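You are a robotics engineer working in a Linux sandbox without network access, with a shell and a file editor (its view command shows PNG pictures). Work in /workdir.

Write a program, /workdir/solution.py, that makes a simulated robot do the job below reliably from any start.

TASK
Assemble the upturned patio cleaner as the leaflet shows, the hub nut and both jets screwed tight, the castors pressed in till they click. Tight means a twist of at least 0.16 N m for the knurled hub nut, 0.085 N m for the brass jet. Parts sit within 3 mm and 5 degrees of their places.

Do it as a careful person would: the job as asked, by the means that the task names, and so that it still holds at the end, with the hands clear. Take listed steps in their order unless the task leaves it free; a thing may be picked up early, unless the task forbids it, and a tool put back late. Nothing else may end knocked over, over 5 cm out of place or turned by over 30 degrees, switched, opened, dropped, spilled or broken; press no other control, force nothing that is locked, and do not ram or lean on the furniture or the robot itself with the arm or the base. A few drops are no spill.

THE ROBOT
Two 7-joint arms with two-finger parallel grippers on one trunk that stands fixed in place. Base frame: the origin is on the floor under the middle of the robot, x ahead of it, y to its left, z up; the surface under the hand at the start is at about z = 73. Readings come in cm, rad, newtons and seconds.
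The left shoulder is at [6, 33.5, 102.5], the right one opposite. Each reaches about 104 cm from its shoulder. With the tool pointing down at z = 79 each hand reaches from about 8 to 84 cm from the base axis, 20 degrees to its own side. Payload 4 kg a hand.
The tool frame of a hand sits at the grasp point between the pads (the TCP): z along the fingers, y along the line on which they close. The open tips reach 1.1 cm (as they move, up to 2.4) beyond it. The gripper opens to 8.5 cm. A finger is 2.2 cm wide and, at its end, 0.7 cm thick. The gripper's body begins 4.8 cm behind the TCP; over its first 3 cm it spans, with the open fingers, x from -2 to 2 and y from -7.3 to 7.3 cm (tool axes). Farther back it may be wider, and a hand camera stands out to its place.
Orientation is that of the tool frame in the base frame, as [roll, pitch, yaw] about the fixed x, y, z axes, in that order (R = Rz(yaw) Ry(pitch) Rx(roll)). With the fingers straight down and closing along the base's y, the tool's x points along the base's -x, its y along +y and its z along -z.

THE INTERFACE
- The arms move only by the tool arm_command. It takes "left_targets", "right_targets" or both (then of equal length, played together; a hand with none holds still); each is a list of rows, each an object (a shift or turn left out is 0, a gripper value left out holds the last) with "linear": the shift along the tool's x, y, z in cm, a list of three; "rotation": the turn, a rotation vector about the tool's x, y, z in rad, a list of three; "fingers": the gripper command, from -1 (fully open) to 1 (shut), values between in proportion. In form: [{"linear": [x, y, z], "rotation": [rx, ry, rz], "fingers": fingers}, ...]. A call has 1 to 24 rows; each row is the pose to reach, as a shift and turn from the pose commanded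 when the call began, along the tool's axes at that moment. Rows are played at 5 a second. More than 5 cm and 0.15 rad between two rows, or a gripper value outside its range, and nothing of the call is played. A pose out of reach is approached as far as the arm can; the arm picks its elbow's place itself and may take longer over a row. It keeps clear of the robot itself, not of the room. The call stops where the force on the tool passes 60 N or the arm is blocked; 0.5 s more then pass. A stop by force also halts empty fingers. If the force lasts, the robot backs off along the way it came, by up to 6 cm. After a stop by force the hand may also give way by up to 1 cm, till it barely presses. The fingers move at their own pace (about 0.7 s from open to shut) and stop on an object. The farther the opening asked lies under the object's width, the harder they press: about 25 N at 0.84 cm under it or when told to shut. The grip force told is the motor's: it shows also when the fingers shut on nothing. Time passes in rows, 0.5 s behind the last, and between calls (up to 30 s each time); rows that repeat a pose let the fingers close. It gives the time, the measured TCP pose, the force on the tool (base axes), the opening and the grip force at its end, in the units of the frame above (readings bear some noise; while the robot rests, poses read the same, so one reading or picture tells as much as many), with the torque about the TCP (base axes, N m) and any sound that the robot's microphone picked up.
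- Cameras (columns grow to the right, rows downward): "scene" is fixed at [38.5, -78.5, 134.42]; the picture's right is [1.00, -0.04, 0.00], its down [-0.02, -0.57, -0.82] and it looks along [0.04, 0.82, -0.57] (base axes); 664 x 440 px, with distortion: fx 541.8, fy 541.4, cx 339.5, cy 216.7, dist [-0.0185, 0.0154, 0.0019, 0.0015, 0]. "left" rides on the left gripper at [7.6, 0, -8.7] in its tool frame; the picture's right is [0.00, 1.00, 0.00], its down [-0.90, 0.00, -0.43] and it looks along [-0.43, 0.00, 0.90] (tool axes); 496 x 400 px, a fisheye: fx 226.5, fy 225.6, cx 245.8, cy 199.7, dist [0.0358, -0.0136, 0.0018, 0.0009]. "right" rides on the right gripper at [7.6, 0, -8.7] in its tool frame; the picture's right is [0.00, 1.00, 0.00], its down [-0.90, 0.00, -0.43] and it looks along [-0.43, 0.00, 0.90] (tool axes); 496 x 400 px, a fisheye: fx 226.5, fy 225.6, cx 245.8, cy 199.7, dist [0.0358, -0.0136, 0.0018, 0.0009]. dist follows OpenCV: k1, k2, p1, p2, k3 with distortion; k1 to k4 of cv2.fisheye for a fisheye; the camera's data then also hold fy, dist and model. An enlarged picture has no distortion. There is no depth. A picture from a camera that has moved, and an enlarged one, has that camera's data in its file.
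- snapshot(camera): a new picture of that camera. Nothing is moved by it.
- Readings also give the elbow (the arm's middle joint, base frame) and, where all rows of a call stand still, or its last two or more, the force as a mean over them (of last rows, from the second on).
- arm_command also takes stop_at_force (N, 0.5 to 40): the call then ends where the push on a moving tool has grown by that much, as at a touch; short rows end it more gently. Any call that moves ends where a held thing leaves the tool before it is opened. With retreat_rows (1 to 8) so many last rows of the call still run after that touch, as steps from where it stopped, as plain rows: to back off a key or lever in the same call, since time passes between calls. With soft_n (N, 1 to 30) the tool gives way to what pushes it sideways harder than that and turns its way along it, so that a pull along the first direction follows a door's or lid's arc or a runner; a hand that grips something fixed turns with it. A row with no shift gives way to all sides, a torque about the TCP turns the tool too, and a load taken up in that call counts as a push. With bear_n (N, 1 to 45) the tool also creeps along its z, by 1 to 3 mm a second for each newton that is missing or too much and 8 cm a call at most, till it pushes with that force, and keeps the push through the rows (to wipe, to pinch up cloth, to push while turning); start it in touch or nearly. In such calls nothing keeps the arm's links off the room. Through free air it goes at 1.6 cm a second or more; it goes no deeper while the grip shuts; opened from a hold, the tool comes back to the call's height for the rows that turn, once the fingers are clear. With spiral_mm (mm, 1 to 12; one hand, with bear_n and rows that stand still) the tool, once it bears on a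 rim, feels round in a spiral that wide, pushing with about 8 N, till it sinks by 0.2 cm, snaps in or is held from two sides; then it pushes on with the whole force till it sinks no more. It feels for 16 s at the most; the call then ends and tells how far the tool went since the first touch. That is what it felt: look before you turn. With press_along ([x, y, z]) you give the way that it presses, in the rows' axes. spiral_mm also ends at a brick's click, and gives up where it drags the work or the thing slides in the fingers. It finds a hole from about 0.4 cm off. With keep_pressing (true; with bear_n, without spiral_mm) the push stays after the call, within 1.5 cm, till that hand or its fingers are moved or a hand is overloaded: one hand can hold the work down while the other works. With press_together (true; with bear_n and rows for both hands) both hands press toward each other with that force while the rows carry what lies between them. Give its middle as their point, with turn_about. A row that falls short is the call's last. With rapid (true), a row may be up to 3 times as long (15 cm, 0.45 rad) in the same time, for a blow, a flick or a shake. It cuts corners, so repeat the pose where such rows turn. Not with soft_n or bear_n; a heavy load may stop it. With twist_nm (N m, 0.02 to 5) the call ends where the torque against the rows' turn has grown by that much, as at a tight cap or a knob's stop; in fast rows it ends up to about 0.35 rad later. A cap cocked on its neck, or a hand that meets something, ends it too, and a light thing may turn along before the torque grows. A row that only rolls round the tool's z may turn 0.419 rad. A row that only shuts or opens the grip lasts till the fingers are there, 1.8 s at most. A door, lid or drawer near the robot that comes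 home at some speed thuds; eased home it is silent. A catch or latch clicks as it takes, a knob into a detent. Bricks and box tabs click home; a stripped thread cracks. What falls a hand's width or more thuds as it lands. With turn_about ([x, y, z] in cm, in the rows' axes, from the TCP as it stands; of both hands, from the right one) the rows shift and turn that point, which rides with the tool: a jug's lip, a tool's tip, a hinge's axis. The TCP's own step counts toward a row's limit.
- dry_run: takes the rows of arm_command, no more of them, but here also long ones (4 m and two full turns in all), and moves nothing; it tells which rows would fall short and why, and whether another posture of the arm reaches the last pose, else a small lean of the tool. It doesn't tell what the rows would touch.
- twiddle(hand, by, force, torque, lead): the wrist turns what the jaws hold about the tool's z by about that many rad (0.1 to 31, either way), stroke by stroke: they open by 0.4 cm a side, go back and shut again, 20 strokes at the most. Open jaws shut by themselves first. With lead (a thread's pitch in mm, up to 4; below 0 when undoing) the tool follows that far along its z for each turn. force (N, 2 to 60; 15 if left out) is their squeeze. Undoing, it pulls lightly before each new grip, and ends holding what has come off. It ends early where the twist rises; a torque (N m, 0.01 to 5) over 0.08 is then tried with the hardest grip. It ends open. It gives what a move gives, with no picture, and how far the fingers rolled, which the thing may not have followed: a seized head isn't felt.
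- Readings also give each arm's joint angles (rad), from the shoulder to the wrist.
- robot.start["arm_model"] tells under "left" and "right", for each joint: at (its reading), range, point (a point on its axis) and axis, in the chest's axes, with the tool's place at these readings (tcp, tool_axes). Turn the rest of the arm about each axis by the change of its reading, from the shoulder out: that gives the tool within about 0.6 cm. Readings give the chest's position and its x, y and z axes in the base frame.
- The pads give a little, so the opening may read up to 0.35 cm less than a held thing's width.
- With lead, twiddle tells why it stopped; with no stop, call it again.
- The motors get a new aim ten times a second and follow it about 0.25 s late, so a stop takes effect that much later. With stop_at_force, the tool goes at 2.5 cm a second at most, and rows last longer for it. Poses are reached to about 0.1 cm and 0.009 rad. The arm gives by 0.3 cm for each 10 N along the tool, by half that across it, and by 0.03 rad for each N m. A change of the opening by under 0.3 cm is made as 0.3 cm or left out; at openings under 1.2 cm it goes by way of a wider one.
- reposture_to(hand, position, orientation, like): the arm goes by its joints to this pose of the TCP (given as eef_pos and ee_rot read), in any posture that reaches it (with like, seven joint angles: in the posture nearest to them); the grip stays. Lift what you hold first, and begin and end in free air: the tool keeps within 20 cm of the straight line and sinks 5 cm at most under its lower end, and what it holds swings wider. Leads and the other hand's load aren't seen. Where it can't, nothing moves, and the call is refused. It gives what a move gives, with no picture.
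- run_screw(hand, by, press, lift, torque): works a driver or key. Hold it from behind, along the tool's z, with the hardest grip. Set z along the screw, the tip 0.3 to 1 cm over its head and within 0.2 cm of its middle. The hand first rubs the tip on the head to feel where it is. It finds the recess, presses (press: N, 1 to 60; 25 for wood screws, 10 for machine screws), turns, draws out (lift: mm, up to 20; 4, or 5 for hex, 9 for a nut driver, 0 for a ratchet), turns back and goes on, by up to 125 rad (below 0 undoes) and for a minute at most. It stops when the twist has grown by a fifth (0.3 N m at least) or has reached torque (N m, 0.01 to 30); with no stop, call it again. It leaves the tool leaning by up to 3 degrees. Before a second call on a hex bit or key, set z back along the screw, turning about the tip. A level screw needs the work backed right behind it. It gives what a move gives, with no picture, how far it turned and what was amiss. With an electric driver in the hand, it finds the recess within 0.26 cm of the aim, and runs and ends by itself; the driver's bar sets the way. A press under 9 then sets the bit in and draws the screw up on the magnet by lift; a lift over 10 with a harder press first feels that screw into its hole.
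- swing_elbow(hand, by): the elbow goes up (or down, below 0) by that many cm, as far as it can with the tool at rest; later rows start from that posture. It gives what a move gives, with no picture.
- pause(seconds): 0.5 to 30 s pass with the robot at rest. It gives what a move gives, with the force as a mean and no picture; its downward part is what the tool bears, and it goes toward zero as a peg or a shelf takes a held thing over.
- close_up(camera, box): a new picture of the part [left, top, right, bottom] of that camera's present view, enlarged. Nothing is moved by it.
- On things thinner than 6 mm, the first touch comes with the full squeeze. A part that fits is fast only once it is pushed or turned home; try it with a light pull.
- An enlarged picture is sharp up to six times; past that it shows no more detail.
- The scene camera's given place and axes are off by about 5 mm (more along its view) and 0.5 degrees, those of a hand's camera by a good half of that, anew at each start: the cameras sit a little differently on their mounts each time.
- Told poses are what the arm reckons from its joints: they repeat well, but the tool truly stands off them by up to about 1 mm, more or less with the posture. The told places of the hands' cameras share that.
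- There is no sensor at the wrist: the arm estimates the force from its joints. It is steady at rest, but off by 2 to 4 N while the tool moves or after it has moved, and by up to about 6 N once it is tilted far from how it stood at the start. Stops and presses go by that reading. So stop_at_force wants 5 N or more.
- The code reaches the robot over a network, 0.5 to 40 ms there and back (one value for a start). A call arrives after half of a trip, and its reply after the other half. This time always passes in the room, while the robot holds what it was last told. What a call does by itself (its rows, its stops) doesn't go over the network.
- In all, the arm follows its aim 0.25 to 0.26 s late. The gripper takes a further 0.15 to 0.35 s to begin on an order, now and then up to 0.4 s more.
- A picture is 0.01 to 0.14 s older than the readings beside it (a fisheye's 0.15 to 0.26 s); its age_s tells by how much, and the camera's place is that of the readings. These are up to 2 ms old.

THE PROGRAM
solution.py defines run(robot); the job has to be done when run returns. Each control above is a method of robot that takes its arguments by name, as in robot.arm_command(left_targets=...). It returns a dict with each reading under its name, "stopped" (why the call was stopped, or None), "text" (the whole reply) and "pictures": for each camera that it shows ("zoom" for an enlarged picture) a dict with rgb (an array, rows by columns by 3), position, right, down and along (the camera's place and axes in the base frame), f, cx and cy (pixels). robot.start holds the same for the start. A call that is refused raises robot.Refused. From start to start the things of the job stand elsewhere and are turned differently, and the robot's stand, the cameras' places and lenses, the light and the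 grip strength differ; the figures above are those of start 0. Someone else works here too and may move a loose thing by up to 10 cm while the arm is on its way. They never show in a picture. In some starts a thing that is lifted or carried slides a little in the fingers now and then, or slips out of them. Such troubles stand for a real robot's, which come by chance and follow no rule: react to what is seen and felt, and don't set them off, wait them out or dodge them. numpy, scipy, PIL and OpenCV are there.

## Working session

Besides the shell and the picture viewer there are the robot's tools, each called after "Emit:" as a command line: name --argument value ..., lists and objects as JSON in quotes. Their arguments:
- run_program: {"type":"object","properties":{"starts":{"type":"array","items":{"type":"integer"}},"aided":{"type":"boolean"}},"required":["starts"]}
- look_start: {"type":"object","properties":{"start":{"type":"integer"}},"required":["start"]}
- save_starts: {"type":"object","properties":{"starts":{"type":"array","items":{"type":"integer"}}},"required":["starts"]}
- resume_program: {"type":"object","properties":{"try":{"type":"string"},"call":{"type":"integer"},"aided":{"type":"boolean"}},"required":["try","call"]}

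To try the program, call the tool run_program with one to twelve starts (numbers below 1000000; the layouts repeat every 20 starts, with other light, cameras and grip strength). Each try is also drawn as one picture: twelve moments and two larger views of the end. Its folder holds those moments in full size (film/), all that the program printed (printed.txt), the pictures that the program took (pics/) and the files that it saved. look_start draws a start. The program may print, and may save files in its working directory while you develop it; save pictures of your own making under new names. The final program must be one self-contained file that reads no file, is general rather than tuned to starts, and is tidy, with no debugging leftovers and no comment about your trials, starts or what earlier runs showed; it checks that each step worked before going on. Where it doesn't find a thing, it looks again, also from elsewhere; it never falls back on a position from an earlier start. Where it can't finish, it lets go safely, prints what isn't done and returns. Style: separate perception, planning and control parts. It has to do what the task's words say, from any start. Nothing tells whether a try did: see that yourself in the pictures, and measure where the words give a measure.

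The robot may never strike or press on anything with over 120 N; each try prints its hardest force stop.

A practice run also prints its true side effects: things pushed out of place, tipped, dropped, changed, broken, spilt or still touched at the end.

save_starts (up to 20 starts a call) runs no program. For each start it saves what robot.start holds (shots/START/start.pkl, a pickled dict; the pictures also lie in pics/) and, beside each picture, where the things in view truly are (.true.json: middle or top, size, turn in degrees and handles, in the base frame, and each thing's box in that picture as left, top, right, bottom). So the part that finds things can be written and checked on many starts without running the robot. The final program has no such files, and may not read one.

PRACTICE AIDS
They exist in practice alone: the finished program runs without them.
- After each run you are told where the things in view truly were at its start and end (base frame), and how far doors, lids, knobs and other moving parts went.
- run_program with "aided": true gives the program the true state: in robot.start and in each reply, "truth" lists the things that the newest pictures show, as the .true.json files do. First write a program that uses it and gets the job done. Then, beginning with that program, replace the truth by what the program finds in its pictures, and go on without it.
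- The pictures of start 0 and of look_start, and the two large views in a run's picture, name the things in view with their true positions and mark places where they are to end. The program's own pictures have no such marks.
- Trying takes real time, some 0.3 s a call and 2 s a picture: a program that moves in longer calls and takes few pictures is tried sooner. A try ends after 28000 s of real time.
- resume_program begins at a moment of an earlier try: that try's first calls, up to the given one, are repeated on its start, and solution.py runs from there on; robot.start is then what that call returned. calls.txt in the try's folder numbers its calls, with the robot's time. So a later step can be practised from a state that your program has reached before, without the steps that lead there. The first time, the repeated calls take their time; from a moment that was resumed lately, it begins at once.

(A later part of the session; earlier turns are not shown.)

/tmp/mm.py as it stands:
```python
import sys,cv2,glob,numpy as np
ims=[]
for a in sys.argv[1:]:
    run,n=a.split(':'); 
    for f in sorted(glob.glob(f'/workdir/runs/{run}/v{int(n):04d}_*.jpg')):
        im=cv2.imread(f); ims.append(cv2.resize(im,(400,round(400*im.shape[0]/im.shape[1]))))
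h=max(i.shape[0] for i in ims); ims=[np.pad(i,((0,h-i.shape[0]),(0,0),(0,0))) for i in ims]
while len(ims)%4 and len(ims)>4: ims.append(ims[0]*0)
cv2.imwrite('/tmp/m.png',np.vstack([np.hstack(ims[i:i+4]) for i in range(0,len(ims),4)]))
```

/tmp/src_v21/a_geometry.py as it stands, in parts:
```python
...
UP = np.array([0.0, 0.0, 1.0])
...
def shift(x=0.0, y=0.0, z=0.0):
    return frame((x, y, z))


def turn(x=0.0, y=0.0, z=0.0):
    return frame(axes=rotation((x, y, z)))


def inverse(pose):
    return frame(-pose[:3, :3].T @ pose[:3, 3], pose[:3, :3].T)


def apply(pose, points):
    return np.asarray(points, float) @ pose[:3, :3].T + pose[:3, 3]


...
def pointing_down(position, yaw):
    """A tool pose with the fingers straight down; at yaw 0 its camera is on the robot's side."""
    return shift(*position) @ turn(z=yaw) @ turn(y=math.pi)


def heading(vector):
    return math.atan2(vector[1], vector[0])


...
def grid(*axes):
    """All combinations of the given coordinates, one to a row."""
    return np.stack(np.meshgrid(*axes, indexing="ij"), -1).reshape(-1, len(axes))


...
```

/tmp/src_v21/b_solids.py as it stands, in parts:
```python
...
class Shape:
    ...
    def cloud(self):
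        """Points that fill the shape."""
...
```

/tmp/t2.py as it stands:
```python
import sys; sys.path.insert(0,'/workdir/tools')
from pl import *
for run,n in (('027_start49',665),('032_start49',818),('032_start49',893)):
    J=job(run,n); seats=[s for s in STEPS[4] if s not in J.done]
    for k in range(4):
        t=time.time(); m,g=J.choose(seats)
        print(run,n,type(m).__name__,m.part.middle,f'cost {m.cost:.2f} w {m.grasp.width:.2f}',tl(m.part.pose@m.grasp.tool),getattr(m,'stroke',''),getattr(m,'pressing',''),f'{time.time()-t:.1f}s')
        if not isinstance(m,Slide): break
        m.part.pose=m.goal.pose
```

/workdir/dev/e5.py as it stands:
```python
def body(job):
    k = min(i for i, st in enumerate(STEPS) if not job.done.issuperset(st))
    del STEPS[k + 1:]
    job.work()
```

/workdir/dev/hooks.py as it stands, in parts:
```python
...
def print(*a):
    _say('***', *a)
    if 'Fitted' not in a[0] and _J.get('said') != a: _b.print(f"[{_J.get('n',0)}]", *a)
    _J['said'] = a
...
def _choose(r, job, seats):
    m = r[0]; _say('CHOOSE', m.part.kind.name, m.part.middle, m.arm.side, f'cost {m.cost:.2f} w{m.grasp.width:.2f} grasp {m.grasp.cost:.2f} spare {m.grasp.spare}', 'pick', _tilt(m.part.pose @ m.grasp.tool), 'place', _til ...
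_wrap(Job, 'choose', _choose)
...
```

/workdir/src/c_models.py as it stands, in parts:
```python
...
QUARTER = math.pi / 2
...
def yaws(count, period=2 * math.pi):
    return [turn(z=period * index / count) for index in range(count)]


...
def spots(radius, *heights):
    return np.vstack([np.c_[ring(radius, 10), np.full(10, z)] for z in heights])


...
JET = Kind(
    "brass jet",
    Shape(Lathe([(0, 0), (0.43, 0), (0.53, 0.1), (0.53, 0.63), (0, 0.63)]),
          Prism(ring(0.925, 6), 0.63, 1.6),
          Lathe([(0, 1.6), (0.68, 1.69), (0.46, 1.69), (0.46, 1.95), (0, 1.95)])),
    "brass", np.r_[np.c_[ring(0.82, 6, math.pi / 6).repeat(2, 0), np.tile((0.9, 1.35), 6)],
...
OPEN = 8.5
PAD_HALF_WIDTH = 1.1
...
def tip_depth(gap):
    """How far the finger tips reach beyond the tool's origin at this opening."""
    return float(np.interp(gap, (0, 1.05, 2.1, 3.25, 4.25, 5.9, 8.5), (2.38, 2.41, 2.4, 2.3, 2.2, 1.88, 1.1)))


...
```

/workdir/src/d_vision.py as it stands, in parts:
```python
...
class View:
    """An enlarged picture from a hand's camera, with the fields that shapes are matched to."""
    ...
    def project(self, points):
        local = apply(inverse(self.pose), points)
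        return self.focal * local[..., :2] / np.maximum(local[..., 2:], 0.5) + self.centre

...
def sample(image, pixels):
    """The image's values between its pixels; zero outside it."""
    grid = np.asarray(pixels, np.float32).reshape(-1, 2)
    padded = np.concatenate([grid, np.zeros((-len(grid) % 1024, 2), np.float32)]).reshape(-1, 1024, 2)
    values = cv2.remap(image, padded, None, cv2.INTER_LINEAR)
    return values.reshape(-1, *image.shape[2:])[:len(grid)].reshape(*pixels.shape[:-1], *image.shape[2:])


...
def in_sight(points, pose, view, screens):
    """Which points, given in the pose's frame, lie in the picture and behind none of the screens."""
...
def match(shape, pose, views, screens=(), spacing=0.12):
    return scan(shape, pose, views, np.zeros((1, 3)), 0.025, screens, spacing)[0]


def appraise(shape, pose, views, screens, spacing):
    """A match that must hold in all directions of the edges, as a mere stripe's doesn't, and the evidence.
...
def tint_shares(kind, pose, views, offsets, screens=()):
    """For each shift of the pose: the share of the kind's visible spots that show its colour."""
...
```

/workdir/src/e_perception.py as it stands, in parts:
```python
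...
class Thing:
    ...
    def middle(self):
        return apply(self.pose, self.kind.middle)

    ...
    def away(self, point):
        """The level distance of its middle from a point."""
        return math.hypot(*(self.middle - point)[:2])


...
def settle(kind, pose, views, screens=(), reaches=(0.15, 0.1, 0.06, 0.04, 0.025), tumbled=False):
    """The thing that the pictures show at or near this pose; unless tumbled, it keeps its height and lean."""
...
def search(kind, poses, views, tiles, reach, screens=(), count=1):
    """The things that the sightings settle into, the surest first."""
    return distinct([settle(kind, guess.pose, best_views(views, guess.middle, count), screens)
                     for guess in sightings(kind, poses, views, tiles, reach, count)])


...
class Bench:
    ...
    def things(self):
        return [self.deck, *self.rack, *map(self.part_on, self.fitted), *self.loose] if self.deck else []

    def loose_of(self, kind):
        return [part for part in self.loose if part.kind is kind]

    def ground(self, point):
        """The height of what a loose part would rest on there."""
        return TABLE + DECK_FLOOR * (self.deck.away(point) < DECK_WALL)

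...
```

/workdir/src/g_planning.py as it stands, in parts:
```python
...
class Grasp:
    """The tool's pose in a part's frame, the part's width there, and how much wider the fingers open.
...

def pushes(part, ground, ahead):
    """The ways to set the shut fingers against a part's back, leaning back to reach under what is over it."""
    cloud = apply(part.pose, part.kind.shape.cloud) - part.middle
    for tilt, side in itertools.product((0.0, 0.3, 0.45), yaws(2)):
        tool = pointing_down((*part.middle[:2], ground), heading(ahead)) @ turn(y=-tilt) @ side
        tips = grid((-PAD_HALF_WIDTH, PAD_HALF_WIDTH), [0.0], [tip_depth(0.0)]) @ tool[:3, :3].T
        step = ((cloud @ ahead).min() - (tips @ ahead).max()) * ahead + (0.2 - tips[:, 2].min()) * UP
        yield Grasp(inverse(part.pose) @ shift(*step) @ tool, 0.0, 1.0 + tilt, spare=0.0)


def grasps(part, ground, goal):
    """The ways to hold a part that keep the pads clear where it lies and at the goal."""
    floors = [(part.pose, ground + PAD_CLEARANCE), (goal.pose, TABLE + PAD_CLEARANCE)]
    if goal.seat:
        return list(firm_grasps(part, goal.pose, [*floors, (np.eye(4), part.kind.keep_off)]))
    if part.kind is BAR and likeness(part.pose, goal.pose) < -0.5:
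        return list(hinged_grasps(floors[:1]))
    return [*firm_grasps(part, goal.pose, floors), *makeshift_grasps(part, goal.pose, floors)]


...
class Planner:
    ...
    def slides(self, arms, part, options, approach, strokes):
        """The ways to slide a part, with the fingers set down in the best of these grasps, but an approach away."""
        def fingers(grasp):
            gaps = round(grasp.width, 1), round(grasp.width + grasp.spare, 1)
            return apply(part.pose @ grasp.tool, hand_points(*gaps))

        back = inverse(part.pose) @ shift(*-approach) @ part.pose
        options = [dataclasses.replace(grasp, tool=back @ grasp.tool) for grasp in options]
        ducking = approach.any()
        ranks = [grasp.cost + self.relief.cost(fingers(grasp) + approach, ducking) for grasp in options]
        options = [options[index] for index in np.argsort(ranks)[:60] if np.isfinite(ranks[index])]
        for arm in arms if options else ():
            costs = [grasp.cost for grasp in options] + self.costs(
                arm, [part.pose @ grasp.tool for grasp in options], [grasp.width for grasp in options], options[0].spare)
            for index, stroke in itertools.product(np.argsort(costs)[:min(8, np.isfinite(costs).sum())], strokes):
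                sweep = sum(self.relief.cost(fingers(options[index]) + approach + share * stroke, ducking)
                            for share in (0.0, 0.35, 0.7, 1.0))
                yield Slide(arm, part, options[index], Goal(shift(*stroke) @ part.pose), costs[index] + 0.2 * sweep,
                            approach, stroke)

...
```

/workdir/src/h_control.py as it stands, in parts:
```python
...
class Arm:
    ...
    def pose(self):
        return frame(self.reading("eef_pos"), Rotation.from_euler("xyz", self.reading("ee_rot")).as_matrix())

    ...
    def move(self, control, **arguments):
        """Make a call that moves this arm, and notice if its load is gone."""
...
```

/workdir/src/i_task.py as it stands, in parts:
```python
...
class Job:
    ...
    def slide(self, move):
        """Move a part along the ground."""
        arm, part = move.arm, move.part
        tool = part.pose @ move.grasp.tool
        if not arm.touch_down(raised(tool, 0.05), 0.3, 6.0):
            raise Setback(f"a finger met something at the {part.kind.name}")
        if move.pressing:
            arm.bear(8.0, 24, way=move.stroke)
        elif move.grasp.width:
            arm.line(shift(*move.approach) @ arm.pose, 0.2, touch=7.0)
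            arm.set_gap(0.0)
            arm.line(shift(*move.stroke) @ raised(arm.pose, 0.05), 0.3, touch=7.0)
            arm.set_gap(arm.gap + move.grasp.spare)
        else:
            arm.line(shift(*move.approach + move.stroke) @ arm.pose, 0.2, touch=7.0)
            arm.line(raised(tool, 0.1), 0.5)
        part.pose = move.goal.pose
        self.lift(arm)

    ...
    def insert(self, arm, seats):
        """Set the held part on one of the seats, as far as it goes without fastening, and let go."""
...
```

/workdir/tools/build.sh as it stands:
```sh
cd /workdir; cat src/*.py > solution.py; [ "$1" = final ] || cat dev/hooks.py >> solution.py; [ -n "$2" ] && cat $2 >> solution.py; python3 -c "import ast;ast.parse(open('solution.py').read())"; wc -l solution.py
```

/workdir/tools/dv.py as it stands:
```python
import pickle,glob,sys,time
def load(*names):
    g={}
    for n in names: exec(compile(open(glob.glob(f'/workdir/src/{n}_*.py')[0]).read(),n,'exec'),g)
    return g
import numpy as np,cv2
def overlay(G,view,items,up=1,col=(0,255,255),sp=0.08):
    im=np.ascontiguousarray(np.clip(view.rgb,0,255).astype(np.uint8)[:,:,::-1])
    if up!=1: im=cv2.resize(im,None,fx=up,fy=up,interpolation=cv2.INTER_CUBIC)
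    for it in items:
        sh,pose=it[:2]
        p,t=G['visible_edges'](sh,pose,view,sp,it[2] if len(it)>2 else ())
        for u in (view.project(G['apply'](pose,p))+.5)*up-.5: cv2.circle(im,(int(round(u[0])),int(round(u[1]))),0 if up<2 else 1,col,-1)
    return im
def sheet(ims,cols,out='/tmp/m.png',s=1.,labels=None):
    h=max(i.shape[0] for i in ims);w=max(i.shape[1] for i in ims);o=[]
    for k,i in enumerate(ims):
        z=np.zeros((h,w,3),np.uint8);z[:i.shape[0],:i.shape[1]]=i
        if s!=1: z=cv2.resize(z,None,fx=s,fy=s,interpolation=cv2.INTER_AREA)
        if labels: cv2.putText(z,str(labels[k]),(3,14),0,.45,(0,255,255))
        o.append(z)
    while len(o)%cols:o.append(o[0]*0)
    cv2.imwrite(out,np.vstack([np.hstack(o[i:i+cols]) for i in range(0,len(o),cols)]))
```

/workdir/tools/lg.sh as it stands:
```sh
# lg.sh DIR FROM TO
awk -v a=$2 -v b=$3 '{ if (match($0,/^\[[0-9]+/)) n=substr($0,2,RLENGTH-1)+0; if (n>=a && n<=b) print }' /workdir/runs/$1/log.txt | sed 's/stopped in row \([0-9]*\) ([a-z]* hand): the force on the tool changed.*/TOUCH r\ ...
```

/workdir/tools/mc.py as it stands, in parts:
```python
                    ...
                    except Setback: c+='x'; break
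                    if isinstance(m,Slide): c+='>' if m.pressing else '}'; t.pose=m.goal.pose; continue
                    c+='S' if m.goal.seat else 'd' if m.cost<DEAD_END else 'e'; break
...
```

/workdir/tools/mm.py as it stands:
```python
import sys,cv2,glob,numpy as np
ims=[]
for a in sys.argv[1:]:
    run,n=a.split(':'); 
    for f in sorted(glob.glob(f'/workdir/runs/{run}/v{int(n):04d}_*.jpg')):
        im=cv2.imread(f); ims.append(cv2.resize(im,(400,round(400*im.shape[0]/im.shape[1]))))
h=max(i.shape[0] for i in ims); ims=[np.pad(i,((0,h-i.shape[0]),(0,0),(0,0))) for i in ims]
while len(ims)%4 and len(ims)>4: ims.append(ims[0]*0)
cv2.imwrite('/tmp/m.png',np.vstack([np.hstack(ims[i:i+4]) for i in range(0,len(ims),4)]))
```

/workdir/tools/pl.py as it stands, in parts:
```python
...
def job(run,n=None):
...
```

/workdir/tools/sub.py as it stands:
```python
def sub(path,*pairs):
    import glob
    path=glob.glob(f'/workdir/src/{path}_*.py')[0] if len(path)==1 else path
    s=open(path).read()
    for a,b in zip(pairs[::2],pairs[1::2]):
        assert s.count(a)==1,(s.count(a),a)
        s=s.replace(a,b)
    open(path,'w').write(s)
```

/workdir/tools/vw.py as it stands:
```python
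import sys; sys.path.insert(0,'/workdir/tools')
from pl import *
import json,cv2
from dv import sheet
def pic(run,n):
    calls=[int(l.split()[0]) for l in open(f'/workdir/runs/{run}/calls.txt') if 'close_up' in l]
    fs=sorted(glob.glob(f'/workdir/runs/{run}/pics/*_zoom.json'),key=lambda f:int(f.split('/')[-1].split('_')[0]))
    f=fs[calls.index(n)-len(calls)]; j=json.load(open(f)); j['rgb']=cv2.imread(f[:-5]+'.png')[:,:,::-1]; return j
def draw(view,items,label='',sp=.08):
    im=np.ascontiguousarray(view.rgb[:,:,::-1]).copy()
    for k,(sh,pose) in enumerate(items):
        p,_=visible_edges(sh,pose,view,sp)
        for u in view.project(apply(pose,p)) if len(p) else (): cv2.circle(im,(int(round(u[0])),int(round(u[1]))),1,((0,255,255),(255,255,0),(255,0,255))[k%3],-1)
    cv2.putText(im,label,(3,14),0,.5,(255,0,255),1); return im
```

```bash
cd /workdir; python3 - <<'E'
import sys,re; sys.path.insert(0,'/workdir/tools')
from sub import sub
s=open('src/g_planning.py').read()
a=s.index('def pushes('); b=s.index('def grasps(')
s=s[:a]+'''def pushes(part, ground, ahead):
    """The ways to set the shut fingers, or one open finger, at a part's back, leaning to reach under things."""
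    back = ((apply(part.pose, part.kind.shape.cloud) - part.middle) @ ahead).min()
    for (gap, tilt), side in itertools.product(((0.0, 0.0), (0.0, 0.3), (OPEN, 0.45), (OPEN, 0.6)), yaws(2)):
        tool = pointing_down((*part.middle[:2], ground), heading(ahead)) @ turn(y=-tilt) @ side
        tool = tool @ turn(z=QUARTER * (gap > 0))
        tips = grid((-PAD_HALF_WIDTH, PAD_HALF_WIDTH), (-gap / 2, gap / 2), [tip_depth(gap)]) @ tool[:3, :3].T
        step = (back - np.sort(tips @ ahead)[1 if gap else -1]) * ahead + (0.2 + 0.1 * gap * tilt ** 2 - tips[:, 2].min()) * UP
        yield Grasp(inverse(part.pose) @ shift(*step) @ tool, gap, 1.0 + tilt, spare=0.0)


'''+s[b:]
s=s.replace("(0.2 + 0.1 * gap * tilt ** 2 - tips[:, 2].min()) * UP","(height - tips[:, 2].min()) * UP").replace("        step = (back -","        height = 0.2 + 0.7 * math.sin(tilt) * (gap > 0)\n        step = (back -")
s=s.replace("[grasp.width for grasp in options], options[0].spare)","[grasp.width for grasp in options], options[0].spare)")
open('src/g_planning.py','w').write(s)
sub('i','        elif move.grasp.width:\n','        elif move.approach @ move.stroke < 0:\n')
sub('tools/mc.py',"else '}'","else 'p' if m.approach@m.stroke<0 else 'r' if m.grasp.width else '}'")
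E
python3 /tmp/t2.py; (python3 tools/mc.py JET 20 bar,inwall > /tmp/mc1.txt &) ; timeout 500 python3 tools/mc.py BEARING,NUT,CASTOR 8 inwall; cat /tmp/mc1.txt
```

```text
027_start49 665 Slide [45.93 -5.68 74.12] cost -21.98 w 8.50 tilt 34u yaw -113 [ 1.66 -0.69  0.  ] False 2.2s
027_start49 665 Move [47.59 -6.37 74.12] cost 6.99 w 2.04 tilt 0u yaw 150   1.2s
no start picture
no start picture
032_start49 818 Slide [46.71 -5.78 74.15] cost -6.71 w 8.50 tilt 34u yaw -112 [ 0.97 -0.4   0.  ] False 1.9s
032_start49 818 Move [47.68 -6.18 74.15] cost 6.11 w 2.04 tilt 0u yaw 150   1.1s
no start picture
no start picture
032_start49 893 Slide [46.95 -5.64 74.12] cost -0.59 w 0.00 tilt 0d yaw -180 [3.2 0.  0. ] True 1.2s
032_start49 893 Move [50.15 -5.64 74.12] cost 4.86 w 2.02 tilt 0d yaw -60   2.2s
BEARING inwall pS pS d e pS pS pS pS  7.5s
NUT inwall >S pd pS >d >>d d >d >S  24.9s
CASTOR inwall >>d >d x >d >>d >d >d >d  4.1s
JET bar >d >S r>d p>d rd rpS p>e >>d - >d >S rd rpd r>S }x r>d r>d r>d r>d >d  5.5s
JET inwall pd pS pd pS >e pd >e pd pd pd pd pd pe pd pd pd pd pd pd >d  8.2s
```

```bash
cd /workdir; sed -i "s/f'SLIDE {m.stroke} {m.pressing}'/f'SLIDE {m.approach} {m.stroke}'/" dev/hooks.py; python3 tools/res.py 027_start49 665 dev/e5.py
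```

```text
2631 solution.py
```

Emit:
resume_program --try "027_start49" --call 665 --aided true

```text
start 49: the program ran to its end; ended at 1611 s after 265 calls; force stops 0; side effects: none; picture: runs/033_start49/film.png
truly, at the start (base frame, cm): patio cleaner deck middle [46.4, -1.0, 75.9], turned -94.0 degrees; ball bearing middle [29.0, -15.2, 73.6], turned -141.0 degrees; seal collar middle [58.6, 22.6, 73.4], turned -157.0 degrees; spray bar middle [50.1, 14.8, 73.6], turned 7.0 degrees; knurled hub nut middle [32.1, 22.1, 73.7], turned 1.0 degrees; castor middle [43.1, -27.1, 74.0], turned 70.0 degrees; castor middle [51.7, -24.2, 74.0], turned -95.0 degrees; castor middle [65.0, -29.8, 74.0], turned 125.0 degrees; castor middle [57.5, -23.7, 74.0], turned -132.0 degrees; brass jet middle [28.3, 5.1, 73.8], turned 20.0 degrees; brass jet middle [61.2, 2.2, 73.8], turned 111.0 degrees; cup seal middle [49.8, -33.8, 73.4], turned -90.0 degrees; hollow dowel middle [56.5, -34.0, 73.6], turned -90.0 degrees; cup seal middle [42.9, -34.1, 73.4], turned -90.0 degrees; grease tin middle [53.5, 32.3, 73.8], turned -75.0 degrees; cup seal middle [36.8, -33.6, 73.4], turned -90.0 degrees
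truly, at the end (base frame, cm): patio cleaner deck middle [46.4, -1.1, 75.9], turned -94.0 degrees; ball bearing middle [46.4, -1.1, 74.8], turned -114.0 degrees; seal collar middle [46.4, -1.2, 75.9], turned 168.0 degrees; spray bar middle [46.4, -1.1, 76.9], turned 85.0 degrees; knurled hub nut middle [46.4, -1.1, 78.3], turned -11.0 degrees; castor middle [43.1, -27.1, 74.0], turned 70.0 degrees; castor middle [51.7, -24.2, 74.0], turned -95.0 degrees; castor middle [65.0, -29.8, 74.0], turned 125.0 degrees; castor middle [57.5, -23.7, 74.0], turned -132.0 degrees; brass jet middle [47.0, 6.6, 77.9], turned -169.0 degrees; brass jet middle [45.8, -8.9, 77.9], turned -172.0 degrees; alloy pump head middle [36.0, -57.0, 75.5], turned -90.0 degrees; grease tin middle [53.5, 32.3, 73.8], turned -75.0 degrees; leaflet middle [79.0, -0.4, 86.3], turned -100.0 degrees; seal retainer middle [36.5, -40.2, 73.5], turned -90.0 degrees; brown mailer right inner wall middle [38.7, 33.7, 73.1], turned to -0.0 degrees (shut 90.0, open 0.0)
truly, parts that move: brown mailer front wall turns from 90 (shut) to 0 (open) degrees: 0 at the start, 0 to 0 on the way, 0 at the end; brown mailer right front ear turns from 90 (shut) to 0 (open) degrees: -0 at the start, -0 to -0 on the way, -0 at the end; brown mailer left front ear turns from 90 (shut) to 0 (open) degrees: -0 at the start, -0 to -0 on the way, -0 at the end; brown mailer right outer wall turns from 90 (shut) to 0 (open) degrees: -0 at the start, -0 to -0 on the way, -0 at the end; brown mailer right back ear turns from 90 (shut) to 0 (open) degrees: 0 at the start, 0 to 0 on the way, 0 at the end; brown mailer right lid wing turns from 90 (shut) to 0 (open) degrees: 0 at the start, 0 to 0 on the way, 0 at the end; brown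 mailer right wall top turns from 90 (shut) to 0 (open) degrees: -0 at the start, -0 to -0 on the way, -0 at the end; brown mailer right inner wall turns from 90 (shut) to 0 (open) degrees: -0 at the start, -0 to -0 on the way, -0 at the end
[684] Setback: the brass jet isn't where it was seen
[748] Setback: the brass jet lies otherwise than planned for
[764] Setback: a finger met something at the brass jet
```

```bash
cd /workdir; sh tools/lg.sh 033_start49 660 860 200 | grep -v "seat s0\|TRUE castor" | head -50; python3 tools/mm.py 033_start49:684 033_start49:748
```

```text
[665] CHOOSE brass jet [45.93 -5.68 74.12] right cost -22.02 w8.50 grasp 1.60 spare 0.0 pick tilt 34d camyaw 67 place tilt 34d camyaw 67 [47.94 -7.27 74.13] SLIDE [ 1.11 -0.46 0. ] [ 1.66 -0.69 0. ]
[666] TRUE patio cleaner deck [46.4 -1.2 75.9] -94.0 tilt 0
[666] TRUE ball bearing [46.4 -1.1 74.8] -114.0 tilt 0
[666] TRUE seal collar [46.4 -1.2 75.9] 167.0 tilt 0
[666] TRUE spray bar [46.4 -1.2 76.9] 83.0 tilt 2
[666] TRUE knurled hub nut [46.4 -1.2 78.3] -11.0 tilt 0
[666] TRUE brass jet [47.4 6.6 77.7] -172.0 tilt 2
[666] TRUE brass jet [46. -5.7 74.2] 22.0 tilt 90
[670] part brass jet s0.48 lean 90 [46.08 -5.8 74.13] [ 0.15 -0.12 0. 0. -0. 0.03]
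[673] TRUE brass jet [47.6 -6.3 74.2] 26.0 tilt 90
[675] CHOOSE brass jet [47.74 -6.48 74.13] left cost 6.71 w2.08 grasp 1.70 spare 0.7 pick tilt 0u camyaw 165 place tilt 0u camyaw -98 [64.84 6.49 73.8 ] STOPOVER
[684] part brass jet s0.48 lean 90 [47.74 -6.48 74.13] [0. 0. 0. 0. 0. 0.]
[684] *** Setback: the brass jet isn't where it was seen
[744] survey True votes 0.87 
 deck 46.3,-1.2,75.8 86 lean 0 s0.64 
 castor rack 47.0,-18.1,74.1 -180 lean 0 s0.90 
 brass jet 47.6,-6.3,74.1 -153 lean 90 s0.22
[744] CHOOSE brass jet [47.57 -6.3 74.1 ] right cost 5.90 w2.07 grasp 1.33 spare 0.7 pick tilt 0d camyaw -15 place tilt 0u camyaw -42 [63. 2.02 73.8 ] STOPOVER
[748] part brass jet s0.60 lean 90 [47.57 -6.27 74.11] [-0.01 0.03 0. -0. 0. -0. ]
[748] *** Setback: the brass jet lies otherwise than planned for
[748] CHOOSE brass jet [47.57 -6.27 74.11] right cost -2.30 w2.02 grasp 1.38 spare 0.7 pick tilt 0u camyaw -30 place tilt 0u camyaw -30 [50.96 -5.91 74.1 ] SLIDE [-0.92 -0.38 -0. ] [2.96 1.22 0. ]
[752] part brass jet s0.61 lean 90 [47.56 -6.23 74.11] [-0. 0.04 0. -0. -0. -0. ]
[756] part brass jet s0.66 lean 90 [47.61 -6.27 74.15] [ 0.05 -0.04 0.04 -0. -0. 0. ]
[760] part brass jet s0.60 lean 90 [47.59 -6.26 74.15] [-0.03 0.01 0. -0. 0. -0. ]
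[763] {'sf': 6.0} [49.05, -6.02, 77.32] F [-1.7, -0.9, 0.6] gap 2.68 TOUCH r5
[764] {'sf': 6.0} [49.05, -6.01, 77.31] F [-1.8, -1.1, 0.7] gap 2.68 TOUCH r3
[764] *** Setback: a finger met something at the brass jet
[826] survey True votes 0.87 
 deck 46.3,-1.2,75.8 86 lean 0 s0.65 
 castor rack 47.0,-18.1,74.1 -180 lean 0 s0.90 
 brass jet 47.6,-6.3,74.1 -152 lean 90 s0.27
[826] CHOOSE brass jet [47.58 -6.34 74.12] left cost -2.07 w2.02 grasp 1.47 spare 0.7 pick tilt 0d camyaw -30 place tilt 0d camyaw -30 [50.99 -5.98 74.12] SLIDE [-0.92 -0.38 -0. ] [2.96 1.22 0. ]
[830] part brass jet s0.62 lean 90 [47.51 -6.29 74.13] [-0.06 0.05 0. -0. 0. -0.02]
[833] TRUE brass jet [47.2 -5.5 74.2] 41.0 tilt 90
[835] TRUE brass jet [46.5 -5.7 74.2] 73.0 tilt 90
[836] TRUE brass jet [49.4 -4.5 74.3] 72.0 tilt 90
[838] CHOOSE brass jet [50.47 -5.06 74.13] left cost 2.28 w1.85 grasp 0.00 spare 1.4 pick tilt 0d camyaw -63 place tilt 0d camyaw -120 [62.51 3.16 73.8 ] STOPOVER
[843] part brass jet s0.64 lean 90 [49.32 -4.5 74.15] [-1.15 0.56 0.02 0. 0. 0.77]
[847] part brass jet s0.76 lean 90 [49.3 -4.55 74.15] [-0.01 -0.05 -0. -0. -0. 0. ]
[851] part brass jet s0.78 lean 90 [49.32 -4.53 74.15] [ 0.02 0.02 0. -0. -0. 0. ]
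[860] TRUE brass jet [63.1 4. 73.8] -30.0 tilt 90
```

View /tmp/m.png

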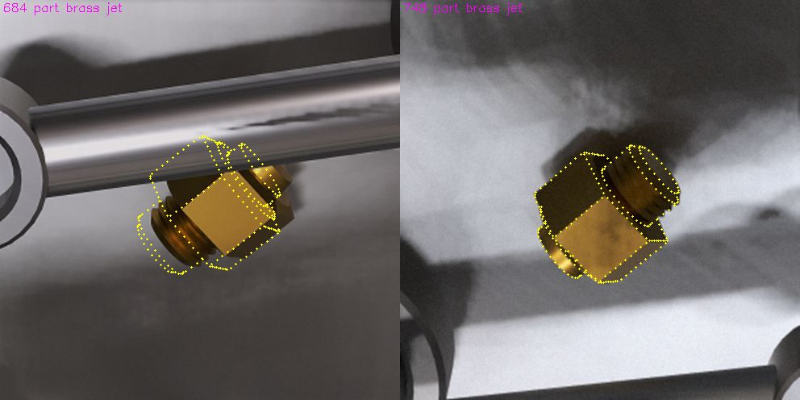

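```bash
cd /workdir; cat > /tmp/t1.py <<'E'
import sys; sys.path.insert(0,'/workdir/tools')
from vw import *
J=job('027_start49',665)
part=J.bench.loose_of(JET)[0]; part.pose=shift(*(np.array([47.74,-6.48,74.13])-part.middle))@part.pose
arm=J.arms[0]
v=View(pic('033_start49',684),arm.mount,[],arm.gains)
screens=[t.screen for t in J.bench.things if t is not part and t.away(part.middle)<20]
print(in_sight(JET.shape.cloud[::20],part.pose,v,screens).mean())
def rep(s): print(round(s.score,2),round(s.evidence,2),s.middle,round(math.degrees(heading(s.pose[:3,2]))),np.array(appraise(JET.shape,s.pose,[v],screens,.05)),round(match(JET.shape,s.pose,[v],screens,.05),2),tint_shares(JET,s.pose,[v],np.zeros((1,3)),screens))
s=settle(JET,part.pose,[v],screens,(0.2,0.12,0.07,0.04,0.025,0.02)); rep(s)
tile=np.r_[part.middle[:2],J.bench.ground(part.middle)]
L=search(JET,[*JET.rests,*JET.falls],[v],[tile],1.5,screens)
for x in L: rep(x)
t=settle(JET,s.pose,[v],screens,tumbled=True); rep(t)
cv2.imwrite('/tmp/m.png',np.hstack([draw(v,[(JET.shape,x.pose)]) for x in [s,t]+L[:1]]))
E
python3 /tmp/t1.py
```

```text
0.9636363636363636
0.38 2.56 [47.65 -6.26 74.13] 116 [0.66 4.42] 0.66 [0.29]
0.39 0.62 [47.45 -6.21 74.15] -164 [0.39 0.62] 0.39 [0.8]
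0.12 -1.29 [47.31 -7.84 74.15] 93 [ 0.24 -1.29] 0.24 [0.25]
0.38 2.56 [47.62 -6.26 74.19] 117 [0.66 4.42] 0.66 [0.29]
```

View /tmp/m.png

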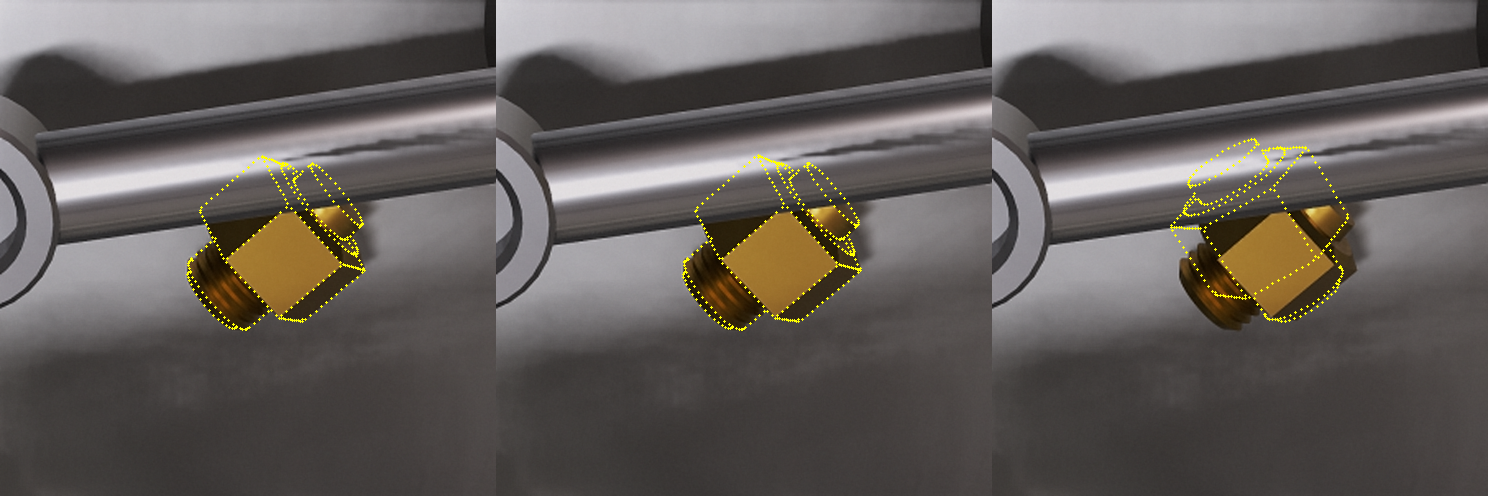

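```bash
cd /workdir; cat >> /tmp/t1.py <<'E'
for call,a,pose in ((684,0,s.pose),(669,1,job('027_start49',665).bench.loose_of(JET)[0].pose)):
    arm=J.arms[a]; v=View(pic('033_start49' if call==684 else '031_start49',call),arm.mount,[],arm.gains)
    pts=apply(pose,JET.spots[in_sight(JET.spots,pose,v,[(JET.shape,pose),*screens])])
    sm=cv2.GaussianBlur(v.rgb.astype(np.float32),(0,0),1.0)*v.gains
    c=sample(sm,v.project(pts)); L=np.log(c+12); print(np.c_[c.round(),L[:,0]-L[:,1],L[:,2]-L[:,1]])
E
python3 /tmp/t1.py | tail -n +6
```

```text
[[ 50.    45.    39.     0.07  -0.12]
 [163.   118.    42.     0.3   -0.88]
 [161.   116.    42.     0.3   -0.87]
 [ 52.    41.    24.     0.2   -0.39]
 [ 55.    43.    25.     0.2   -0.39]
 [ 49.    46.    41.     0.06  -0.09]
 [ 84.    64.    40.     0.23  -0.39]]
[[42.   30.   10.    0.27 -0.62]
 [39.   27.    8.    0.25 -0.67]
 [30.   21.    5.    0.25 -0.65]
 [28.   20.    5.    0.24 -0.64]
 [37.   30.   21.    0.15 -0.24]
 [46.   42.   37.    0.06 -0.11]]
```

```bash
cd /workdir; python3 - <<'E'
import sys,re; sys.path.insert(0,'/workdir/tools')
from sub import sub
sub('d','''        brass = (cool < -0.42) & (warm > -0.1) & (warm < 0.65)
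''','''        shaded_brass = (cool < -0.33) & (warm > 0.15) & (balanced[..., 1] < 60)
        brass = ((cool < -0.42) & (warm > -0.1) | shaded_brass) & (warm < 0.65)
''')
E
for a in "43 505 530" "47 225 242" "47 405 426" "47 505 523" "49 140 155" "45 90 109"; do set -- $a; echo "== $1"; sh tools/lg.sh 027_start$1 $2 $3 170 | grep -v "seat s0" | tail -9; done
```

```text
== 43
[510] stance castor [-0.14 0.03 -0.43] lean 0.010 yaw 0 s0.77
[510] *** Fitted: castor
[510] CHOOSE castor [ 54.57 -19.91 73.91] right cost 2.85 w3.00 grasp 0.61 spare 1.4 pick tilt 6u camyaw -5 place tilt 5u camyaw 90 [ 63.6 -31.9 74.07] STOPOVER
[514] part castor s0.80 lean 92 [ 54.57 -19.87 73.9 ] [-0.01 0.04 -0.01 -0. -0.02 -0. ]
[518] part castor s0.77 lean 92 [ 54.54 -19.86 73.91] [-0.03 0.01 0. -0. 0. -0. ]
[526] {'sf': 6.0} [62.62, -27.53, 76.7] F [0.0, 0.8, 1.4] gap 2.99 TOUCH r6
[527] {'sf': 6.0} [62.66, -27.48, 76.69] F [0.1, 1.6, 2.3] gap 2.99 TOUCH r4
[527] *** Setback: something lies where the castor was to go
== 47
[225] twiddle {'by': 7.0} [44.49, 1.14, 80.25] F [-1.0, -0.5, 0.1] gap 4.21 fingers rolled: 2.496 | strokes: 4 | stopped: TIGHT
[226] twiddle {'by': 1.0} [44.48, 1.18, 80.27] F [0.0, -0.7, 1.0] gap 4.21 fingers rolled: 0.017 | strokes: 2 | stopped: TIGHT
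[231] stance hub nut [-0. 0.02 -0.02] lean 0.002 yaw 29 s0.83
[231] *** Fitted: hub nut
[231] CHOOSE brass jet [28.21 25.67 76.24] right cost 0.93 w1.85 grasp 0.09 spare 1.4 pick tilt 0d camyaw 152 place tilt 9d camyaw -178 [36.67 0.81 76.85] seat
[240] part brass jet s0.50 lean 9 [28.21 25.67 76.24] [0. 0. 0. 0. 0. 0.]
[240] *** Setback: the brass jet isn't where it was seen
== 47
[406] held s0.89 [ 0.06 0.05 -0.03 0. 0.03 -0.01] gap [1.84]
[411] held s0.89 [-0.01 -0.02 -0.02 -0. 0. 0. ] gap [1.84]
[416] held s0.85 [-0.02 0.05 -0.02 -0. -0.01 -0. ] gap [1.84]
[420] TRUE brass jet [52.2 1.8 78.2] 93.0 tilt 2
[420] release [-0.01 -0.07 0.49] F [1.9, 0.1, 1.7]
[421] TRUE brass jet [36.7 0.8 78.4] -125.0 tilt 27
[422] TRUE brass jet [36.6 0.2 78.3] -135.0 tilt 48
[425] stance brass jet [ 0. -0.09 -0.26] lean 0.009 yaw 35 s0.35
[425] *** Setback: the brass jet isn't on its seat
== 47
[508] held s0.93 [-0.03 -0.01 0.03 0. -0.05 -0.01] gap [1.84]
[513] held s0.91 [-0.03 -0.02 0. -0. -0.01 -0. ] gap [1.84]
[517] release [0.05 0.08 0.5 ] F [-0.3, 0.7, 2.6]
[522] stance brass jet [-0.01 0.05 0.84] lean 0.008 yaw 47 s0.60
[522] *** Setback: the brass jet doesn't sit right
[523] CHOOSE brass jet [36.74 0.62 78.59] left cost 0.24 w1.60 grasp 0.12 spare 1.4 pick tilt 0u camyaw 172 place tilt 0u camyaw 170 [36.74 0.68 76.78] seat
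== 49
 castor 43.1,-27.2,73.9 -109 lean 92 s0.74 
 castor 65.0,-29.8,73.9 -55 lean 93 s0.71 
 castor 51.7,-24.2,73.9 85 lean 91 s0.64
[143] CHOOSE ball bearing [43.54 -4.09 73.97] right cost 1.53 w3.20 grasp 1.41 spare 1.4 pick tilt 0u camyaw -1 place tilt 0u camyaw -4 [46.29 -1. 74.19] seat
[147] part ball bearing s0.90 lean 0 [43.58 -4.05 73.98] [ 0.04 0.04 0.01 -0. 0. -0.07]
[151] part ball bearing s0.91 lean 0 [43.59 -4.04 73.98] [ 0.01 0.01 0.01 0. 0. -0.03]
[153] {'sf': 7.0} [43.55, -3.99, 76.96] F [-0.9, -3.4, 0.3] gap 4.63 TOUCH r7
[154] {'sf': 7.0} [43.59, -3.83, 76.93] F [-0.9, -4.8, 0.2] gap 4.6 TOUCH r3
[154] *** Setback: a finger met something at the ball bearing
== 45
[94] release [-0.01 0.02 -0.06] F [-3.5, 4.2, 15.2]
[95] TRUE ball bearing [48. 8.5 74.8] 156.0 tilt 0
[99] stance ball bearing [-0.04 -0.01 0. ] lean 0.001 yaw -88 s0.92
[99] *** Fitted: ball bearing
[99] CHOOSE blue collar [66.78 31.19 73.39] left cost 0.66 w2.80 grasp 1.07 spare 1.4 pick tilt 0u camyaw -0 place tilt 1d camyaw -30 [47.98 8.54 75.56] seat
[104] part blue collar s0.96 lean 0 [66.76 31.22 73.39] [-0.02 0.03 -0. 0. 0. 0. ]
[105] TRUE seal collar [71.5 27. 73.4] -110.0 tilt 0
[108] part blue collar s0.96 lean 0 [66.76 31.22 73.39] [0. 0. 0. 0. 0. 0.]
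[108] *** Setback: the blue collar isn't where it was seen
```

```bash
cd /workdir; sh tools/lg.sh 027_start47 395 425 190; sh tools/lg.sh 027_start47 500 545 190;  sh tools/lg.sh 027_start43 518 600 190 | grep -v "seat s0"| head -30; python3 tools/mm.py 027_start47:416 027_start47:419 027_start47:425 027_start47:513 027_start47:516 027_start47:522
```

```text
[398] part brass jet s0.84 lean 90 [ 26.97 -11.05 73.8 ] [ 0.01 -0.02 0. -0. -0. -0. ]
[406] held s0.89 [ 0.06 0.05 -0.03 0. 0.03 -0.01] gap [1.84]
[408] seat s0.86 [ 0.02 -0. 0.02 -0. -0. -0.01] deckz 73.03 | deck s0.86 [-0.12 0.04 -0.03 0. ] play -1.1
[411] held s0.89 [-0.01 -0.02 -0.02 -0. 0. 0. ] gap [1.84]
[413] seat s0.82 [ 0.03 0. 0.05 -0. 0. -0.01] deckz 73.04 | deck s0.88 [-0.02 -0.02 -0.03 0. ] play -1.1
[416] held s0.85 [-0.02 0.05 -0.02 -0. -0.01 -0. ] gap [1.84]
[418] seat s0.77 [ 0. -0. 0.01 -0. -0. -0.01] deckz 73.00 | deck s0.92 [-0. 0.02 -0.05 0. ] play -1.1
[420] TRUE brass jet [52.2 1.8 78.2] 93.0 tilt 2
[420] release [-0.01 -0.07 0.49] F [1.9, 0.1, 1.7]
[421] TRUE brass jet [36.7 0.8 78.4] -125.0 tilt 27
[422] TRUE brass jet [36.6 0.2 78.3] -135.0 tilt 48
[425] seat s0.64 [ 0. 0.03 0.06 -0. -0. -0. ] deckz 73.07 | deck s0.88 [-0.04 -0.02 0. 0. ] play 3.0
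[425] stance brass jet [ 0. -0.09 -0.26] lean 0.009 yaw 35 s0.35
[425] *** Setback: the brass jet isn't on its seat
[500] part brass jet s0.82 lean 44 [36.66 -0.03 78.44] [ 0.03 -0.09 -0.02 -0.04 0. 0. ]
[508] held s0.93 [-0.03 -0.01 0.03 0. -0.05 -0.01] gap [1.84]
[510] seat s0.85 [ 0.03 0.01 0. 0. -0. 0.01] deckz 72.99 | deck s0.74 [ 0.02 0.05 -0.01 -0. ] play 3.0
[513] held s0.91 [-0.03 -0.02 0. -0. -0.01 -0. ] gap [1.84]
[515] seat s0.83 [-0.02 0.32 0. -0. -0. -0.02] deckz 72.97 | deck s0.78 [-0.02 -0.04 -0.01 0. ] play 5.7
[517] release [0.05 0.08 0.5 ] F [-0.3, 0.7, 2.6]
[522] seat s0.82 [0. 0.01 0.01 0. 0. 0.01] deckz 72.98 | deck s0.74 [ 0.01 -0.31 0.01 -0. ] play 3.4
[522] stance brass jet [-0.01 0.05 0.84] lean 0.008 yaw 47 s0.60
[522] *** Setback: the brass jet doesn't sit right
[523] CHOOSE brass jet [36.74 0.62 78.59] left cost 0.24 w1.60 grasp 0.12 spare 1.4 pick tilt 0u camyaw 172 place tilt 0u camyaw 170 [36.74 0.68 76.78] seat
[528] part brass jet s0.89 lean 0 [36.62 0.68 78.59] [-0.12 0.06 -0.01 0. 0. -0. ]
[532] part brass jet s0.81 lean 0 [36.54 0.66 78.58] [-0.08 -0.02 -0.01 -0. 0. 0. ]
[539] held s0.80 [-0.16 0. 0.25 0. -0.01 0. ] gap [1.58]
[541] seat s0.74 [ 0.09 0.04 0.05 -0. 0. 0.01] deckz 73.01 | deck s0.68 [-0. -0.02 -0. -0. ] play 3.9
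[544] held s0.84 [ 0.01 -0.02 0.02 -0. -0. -0. ] gap [1.58]
[518] part castor s0.77 lean 92 [ 54.54 -19.86 73.91] [-0.03 0.01 0. -0. 0. -0. ]
[526] {'sf': 6.0} [62.62, -27.53, 76.7] F [0.0, 0.8, 1.4] gap 2.99 TOUCH r6
[527] {'sf': 6.0} [62.66, -27.48, 76.69] F [0.1, 1.6, 2.3] gap 2.99 TOUCH r4
[527] *** Setback: something lies where the castor was to go
[589] survey True votes 0.47 
 deck 55.8,4.7,75.7 92 lean 0 s0.59 
 castor rack 52.1,-13.2,74.1 0 lean 3 s0.88 
 castor 64.5,-19.0,73.9 -109 lean 92 s0.68
[596] TRUE castor [ 52.1 -21.9 74. ] 150.0 tilt 92
[597] CHOOSE castor [ 52. -22. 73.93] right cost 2.85 w3.00 grasp 1.00 spare 1.4 pick tilt 45u camyaw -125 place tilt 46d camyaw -73 [65.97 -4.92 73.9 ] seat
```

View /tmp/m.png

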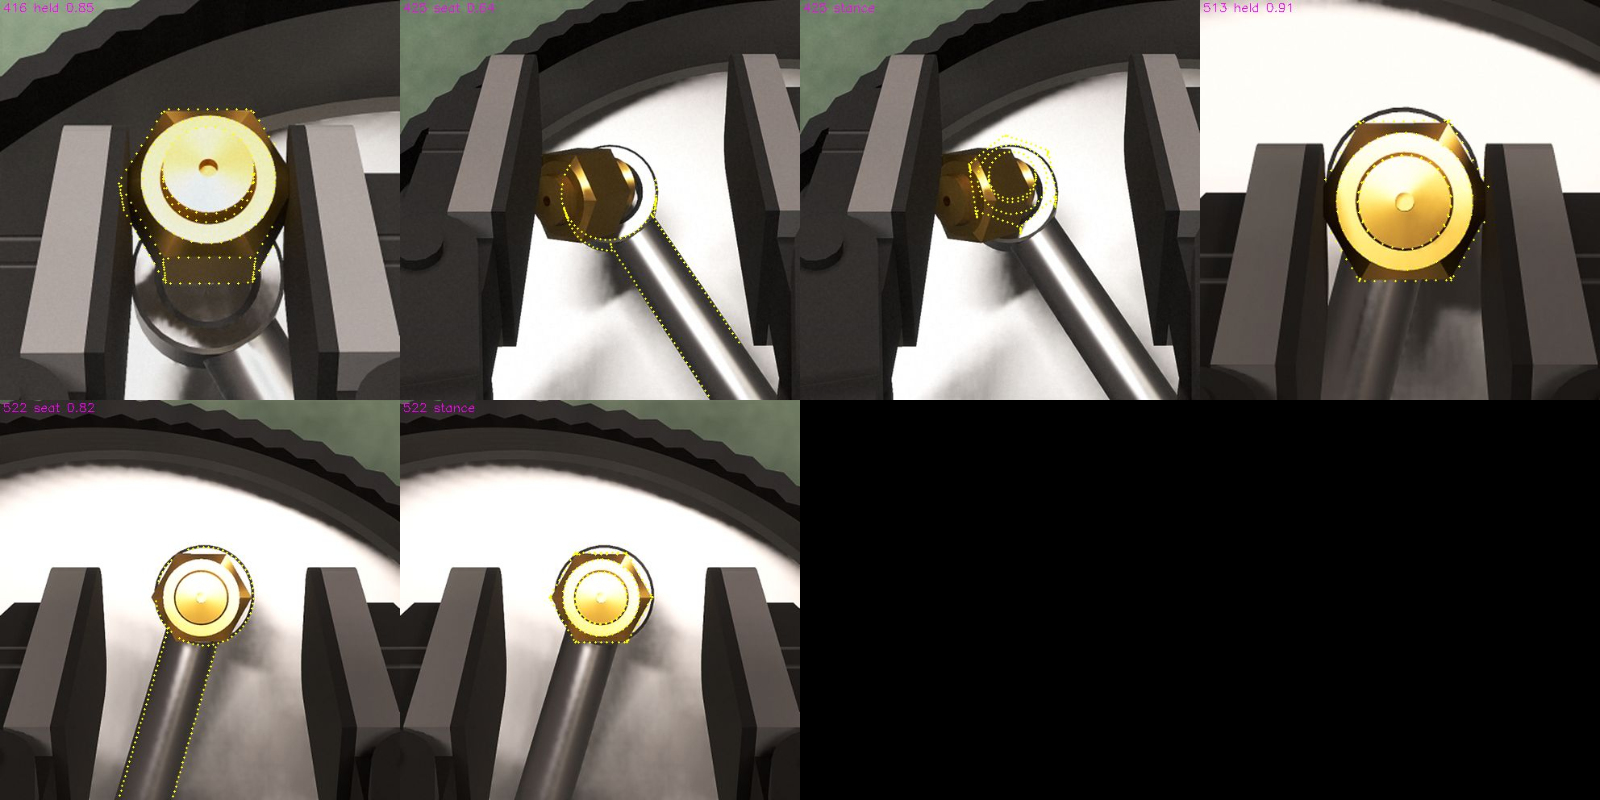

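```bash
cd /workdir; cp -r src /tmp/src_v22; sh tools/build.sh
```

```text
2616 solution.py
```

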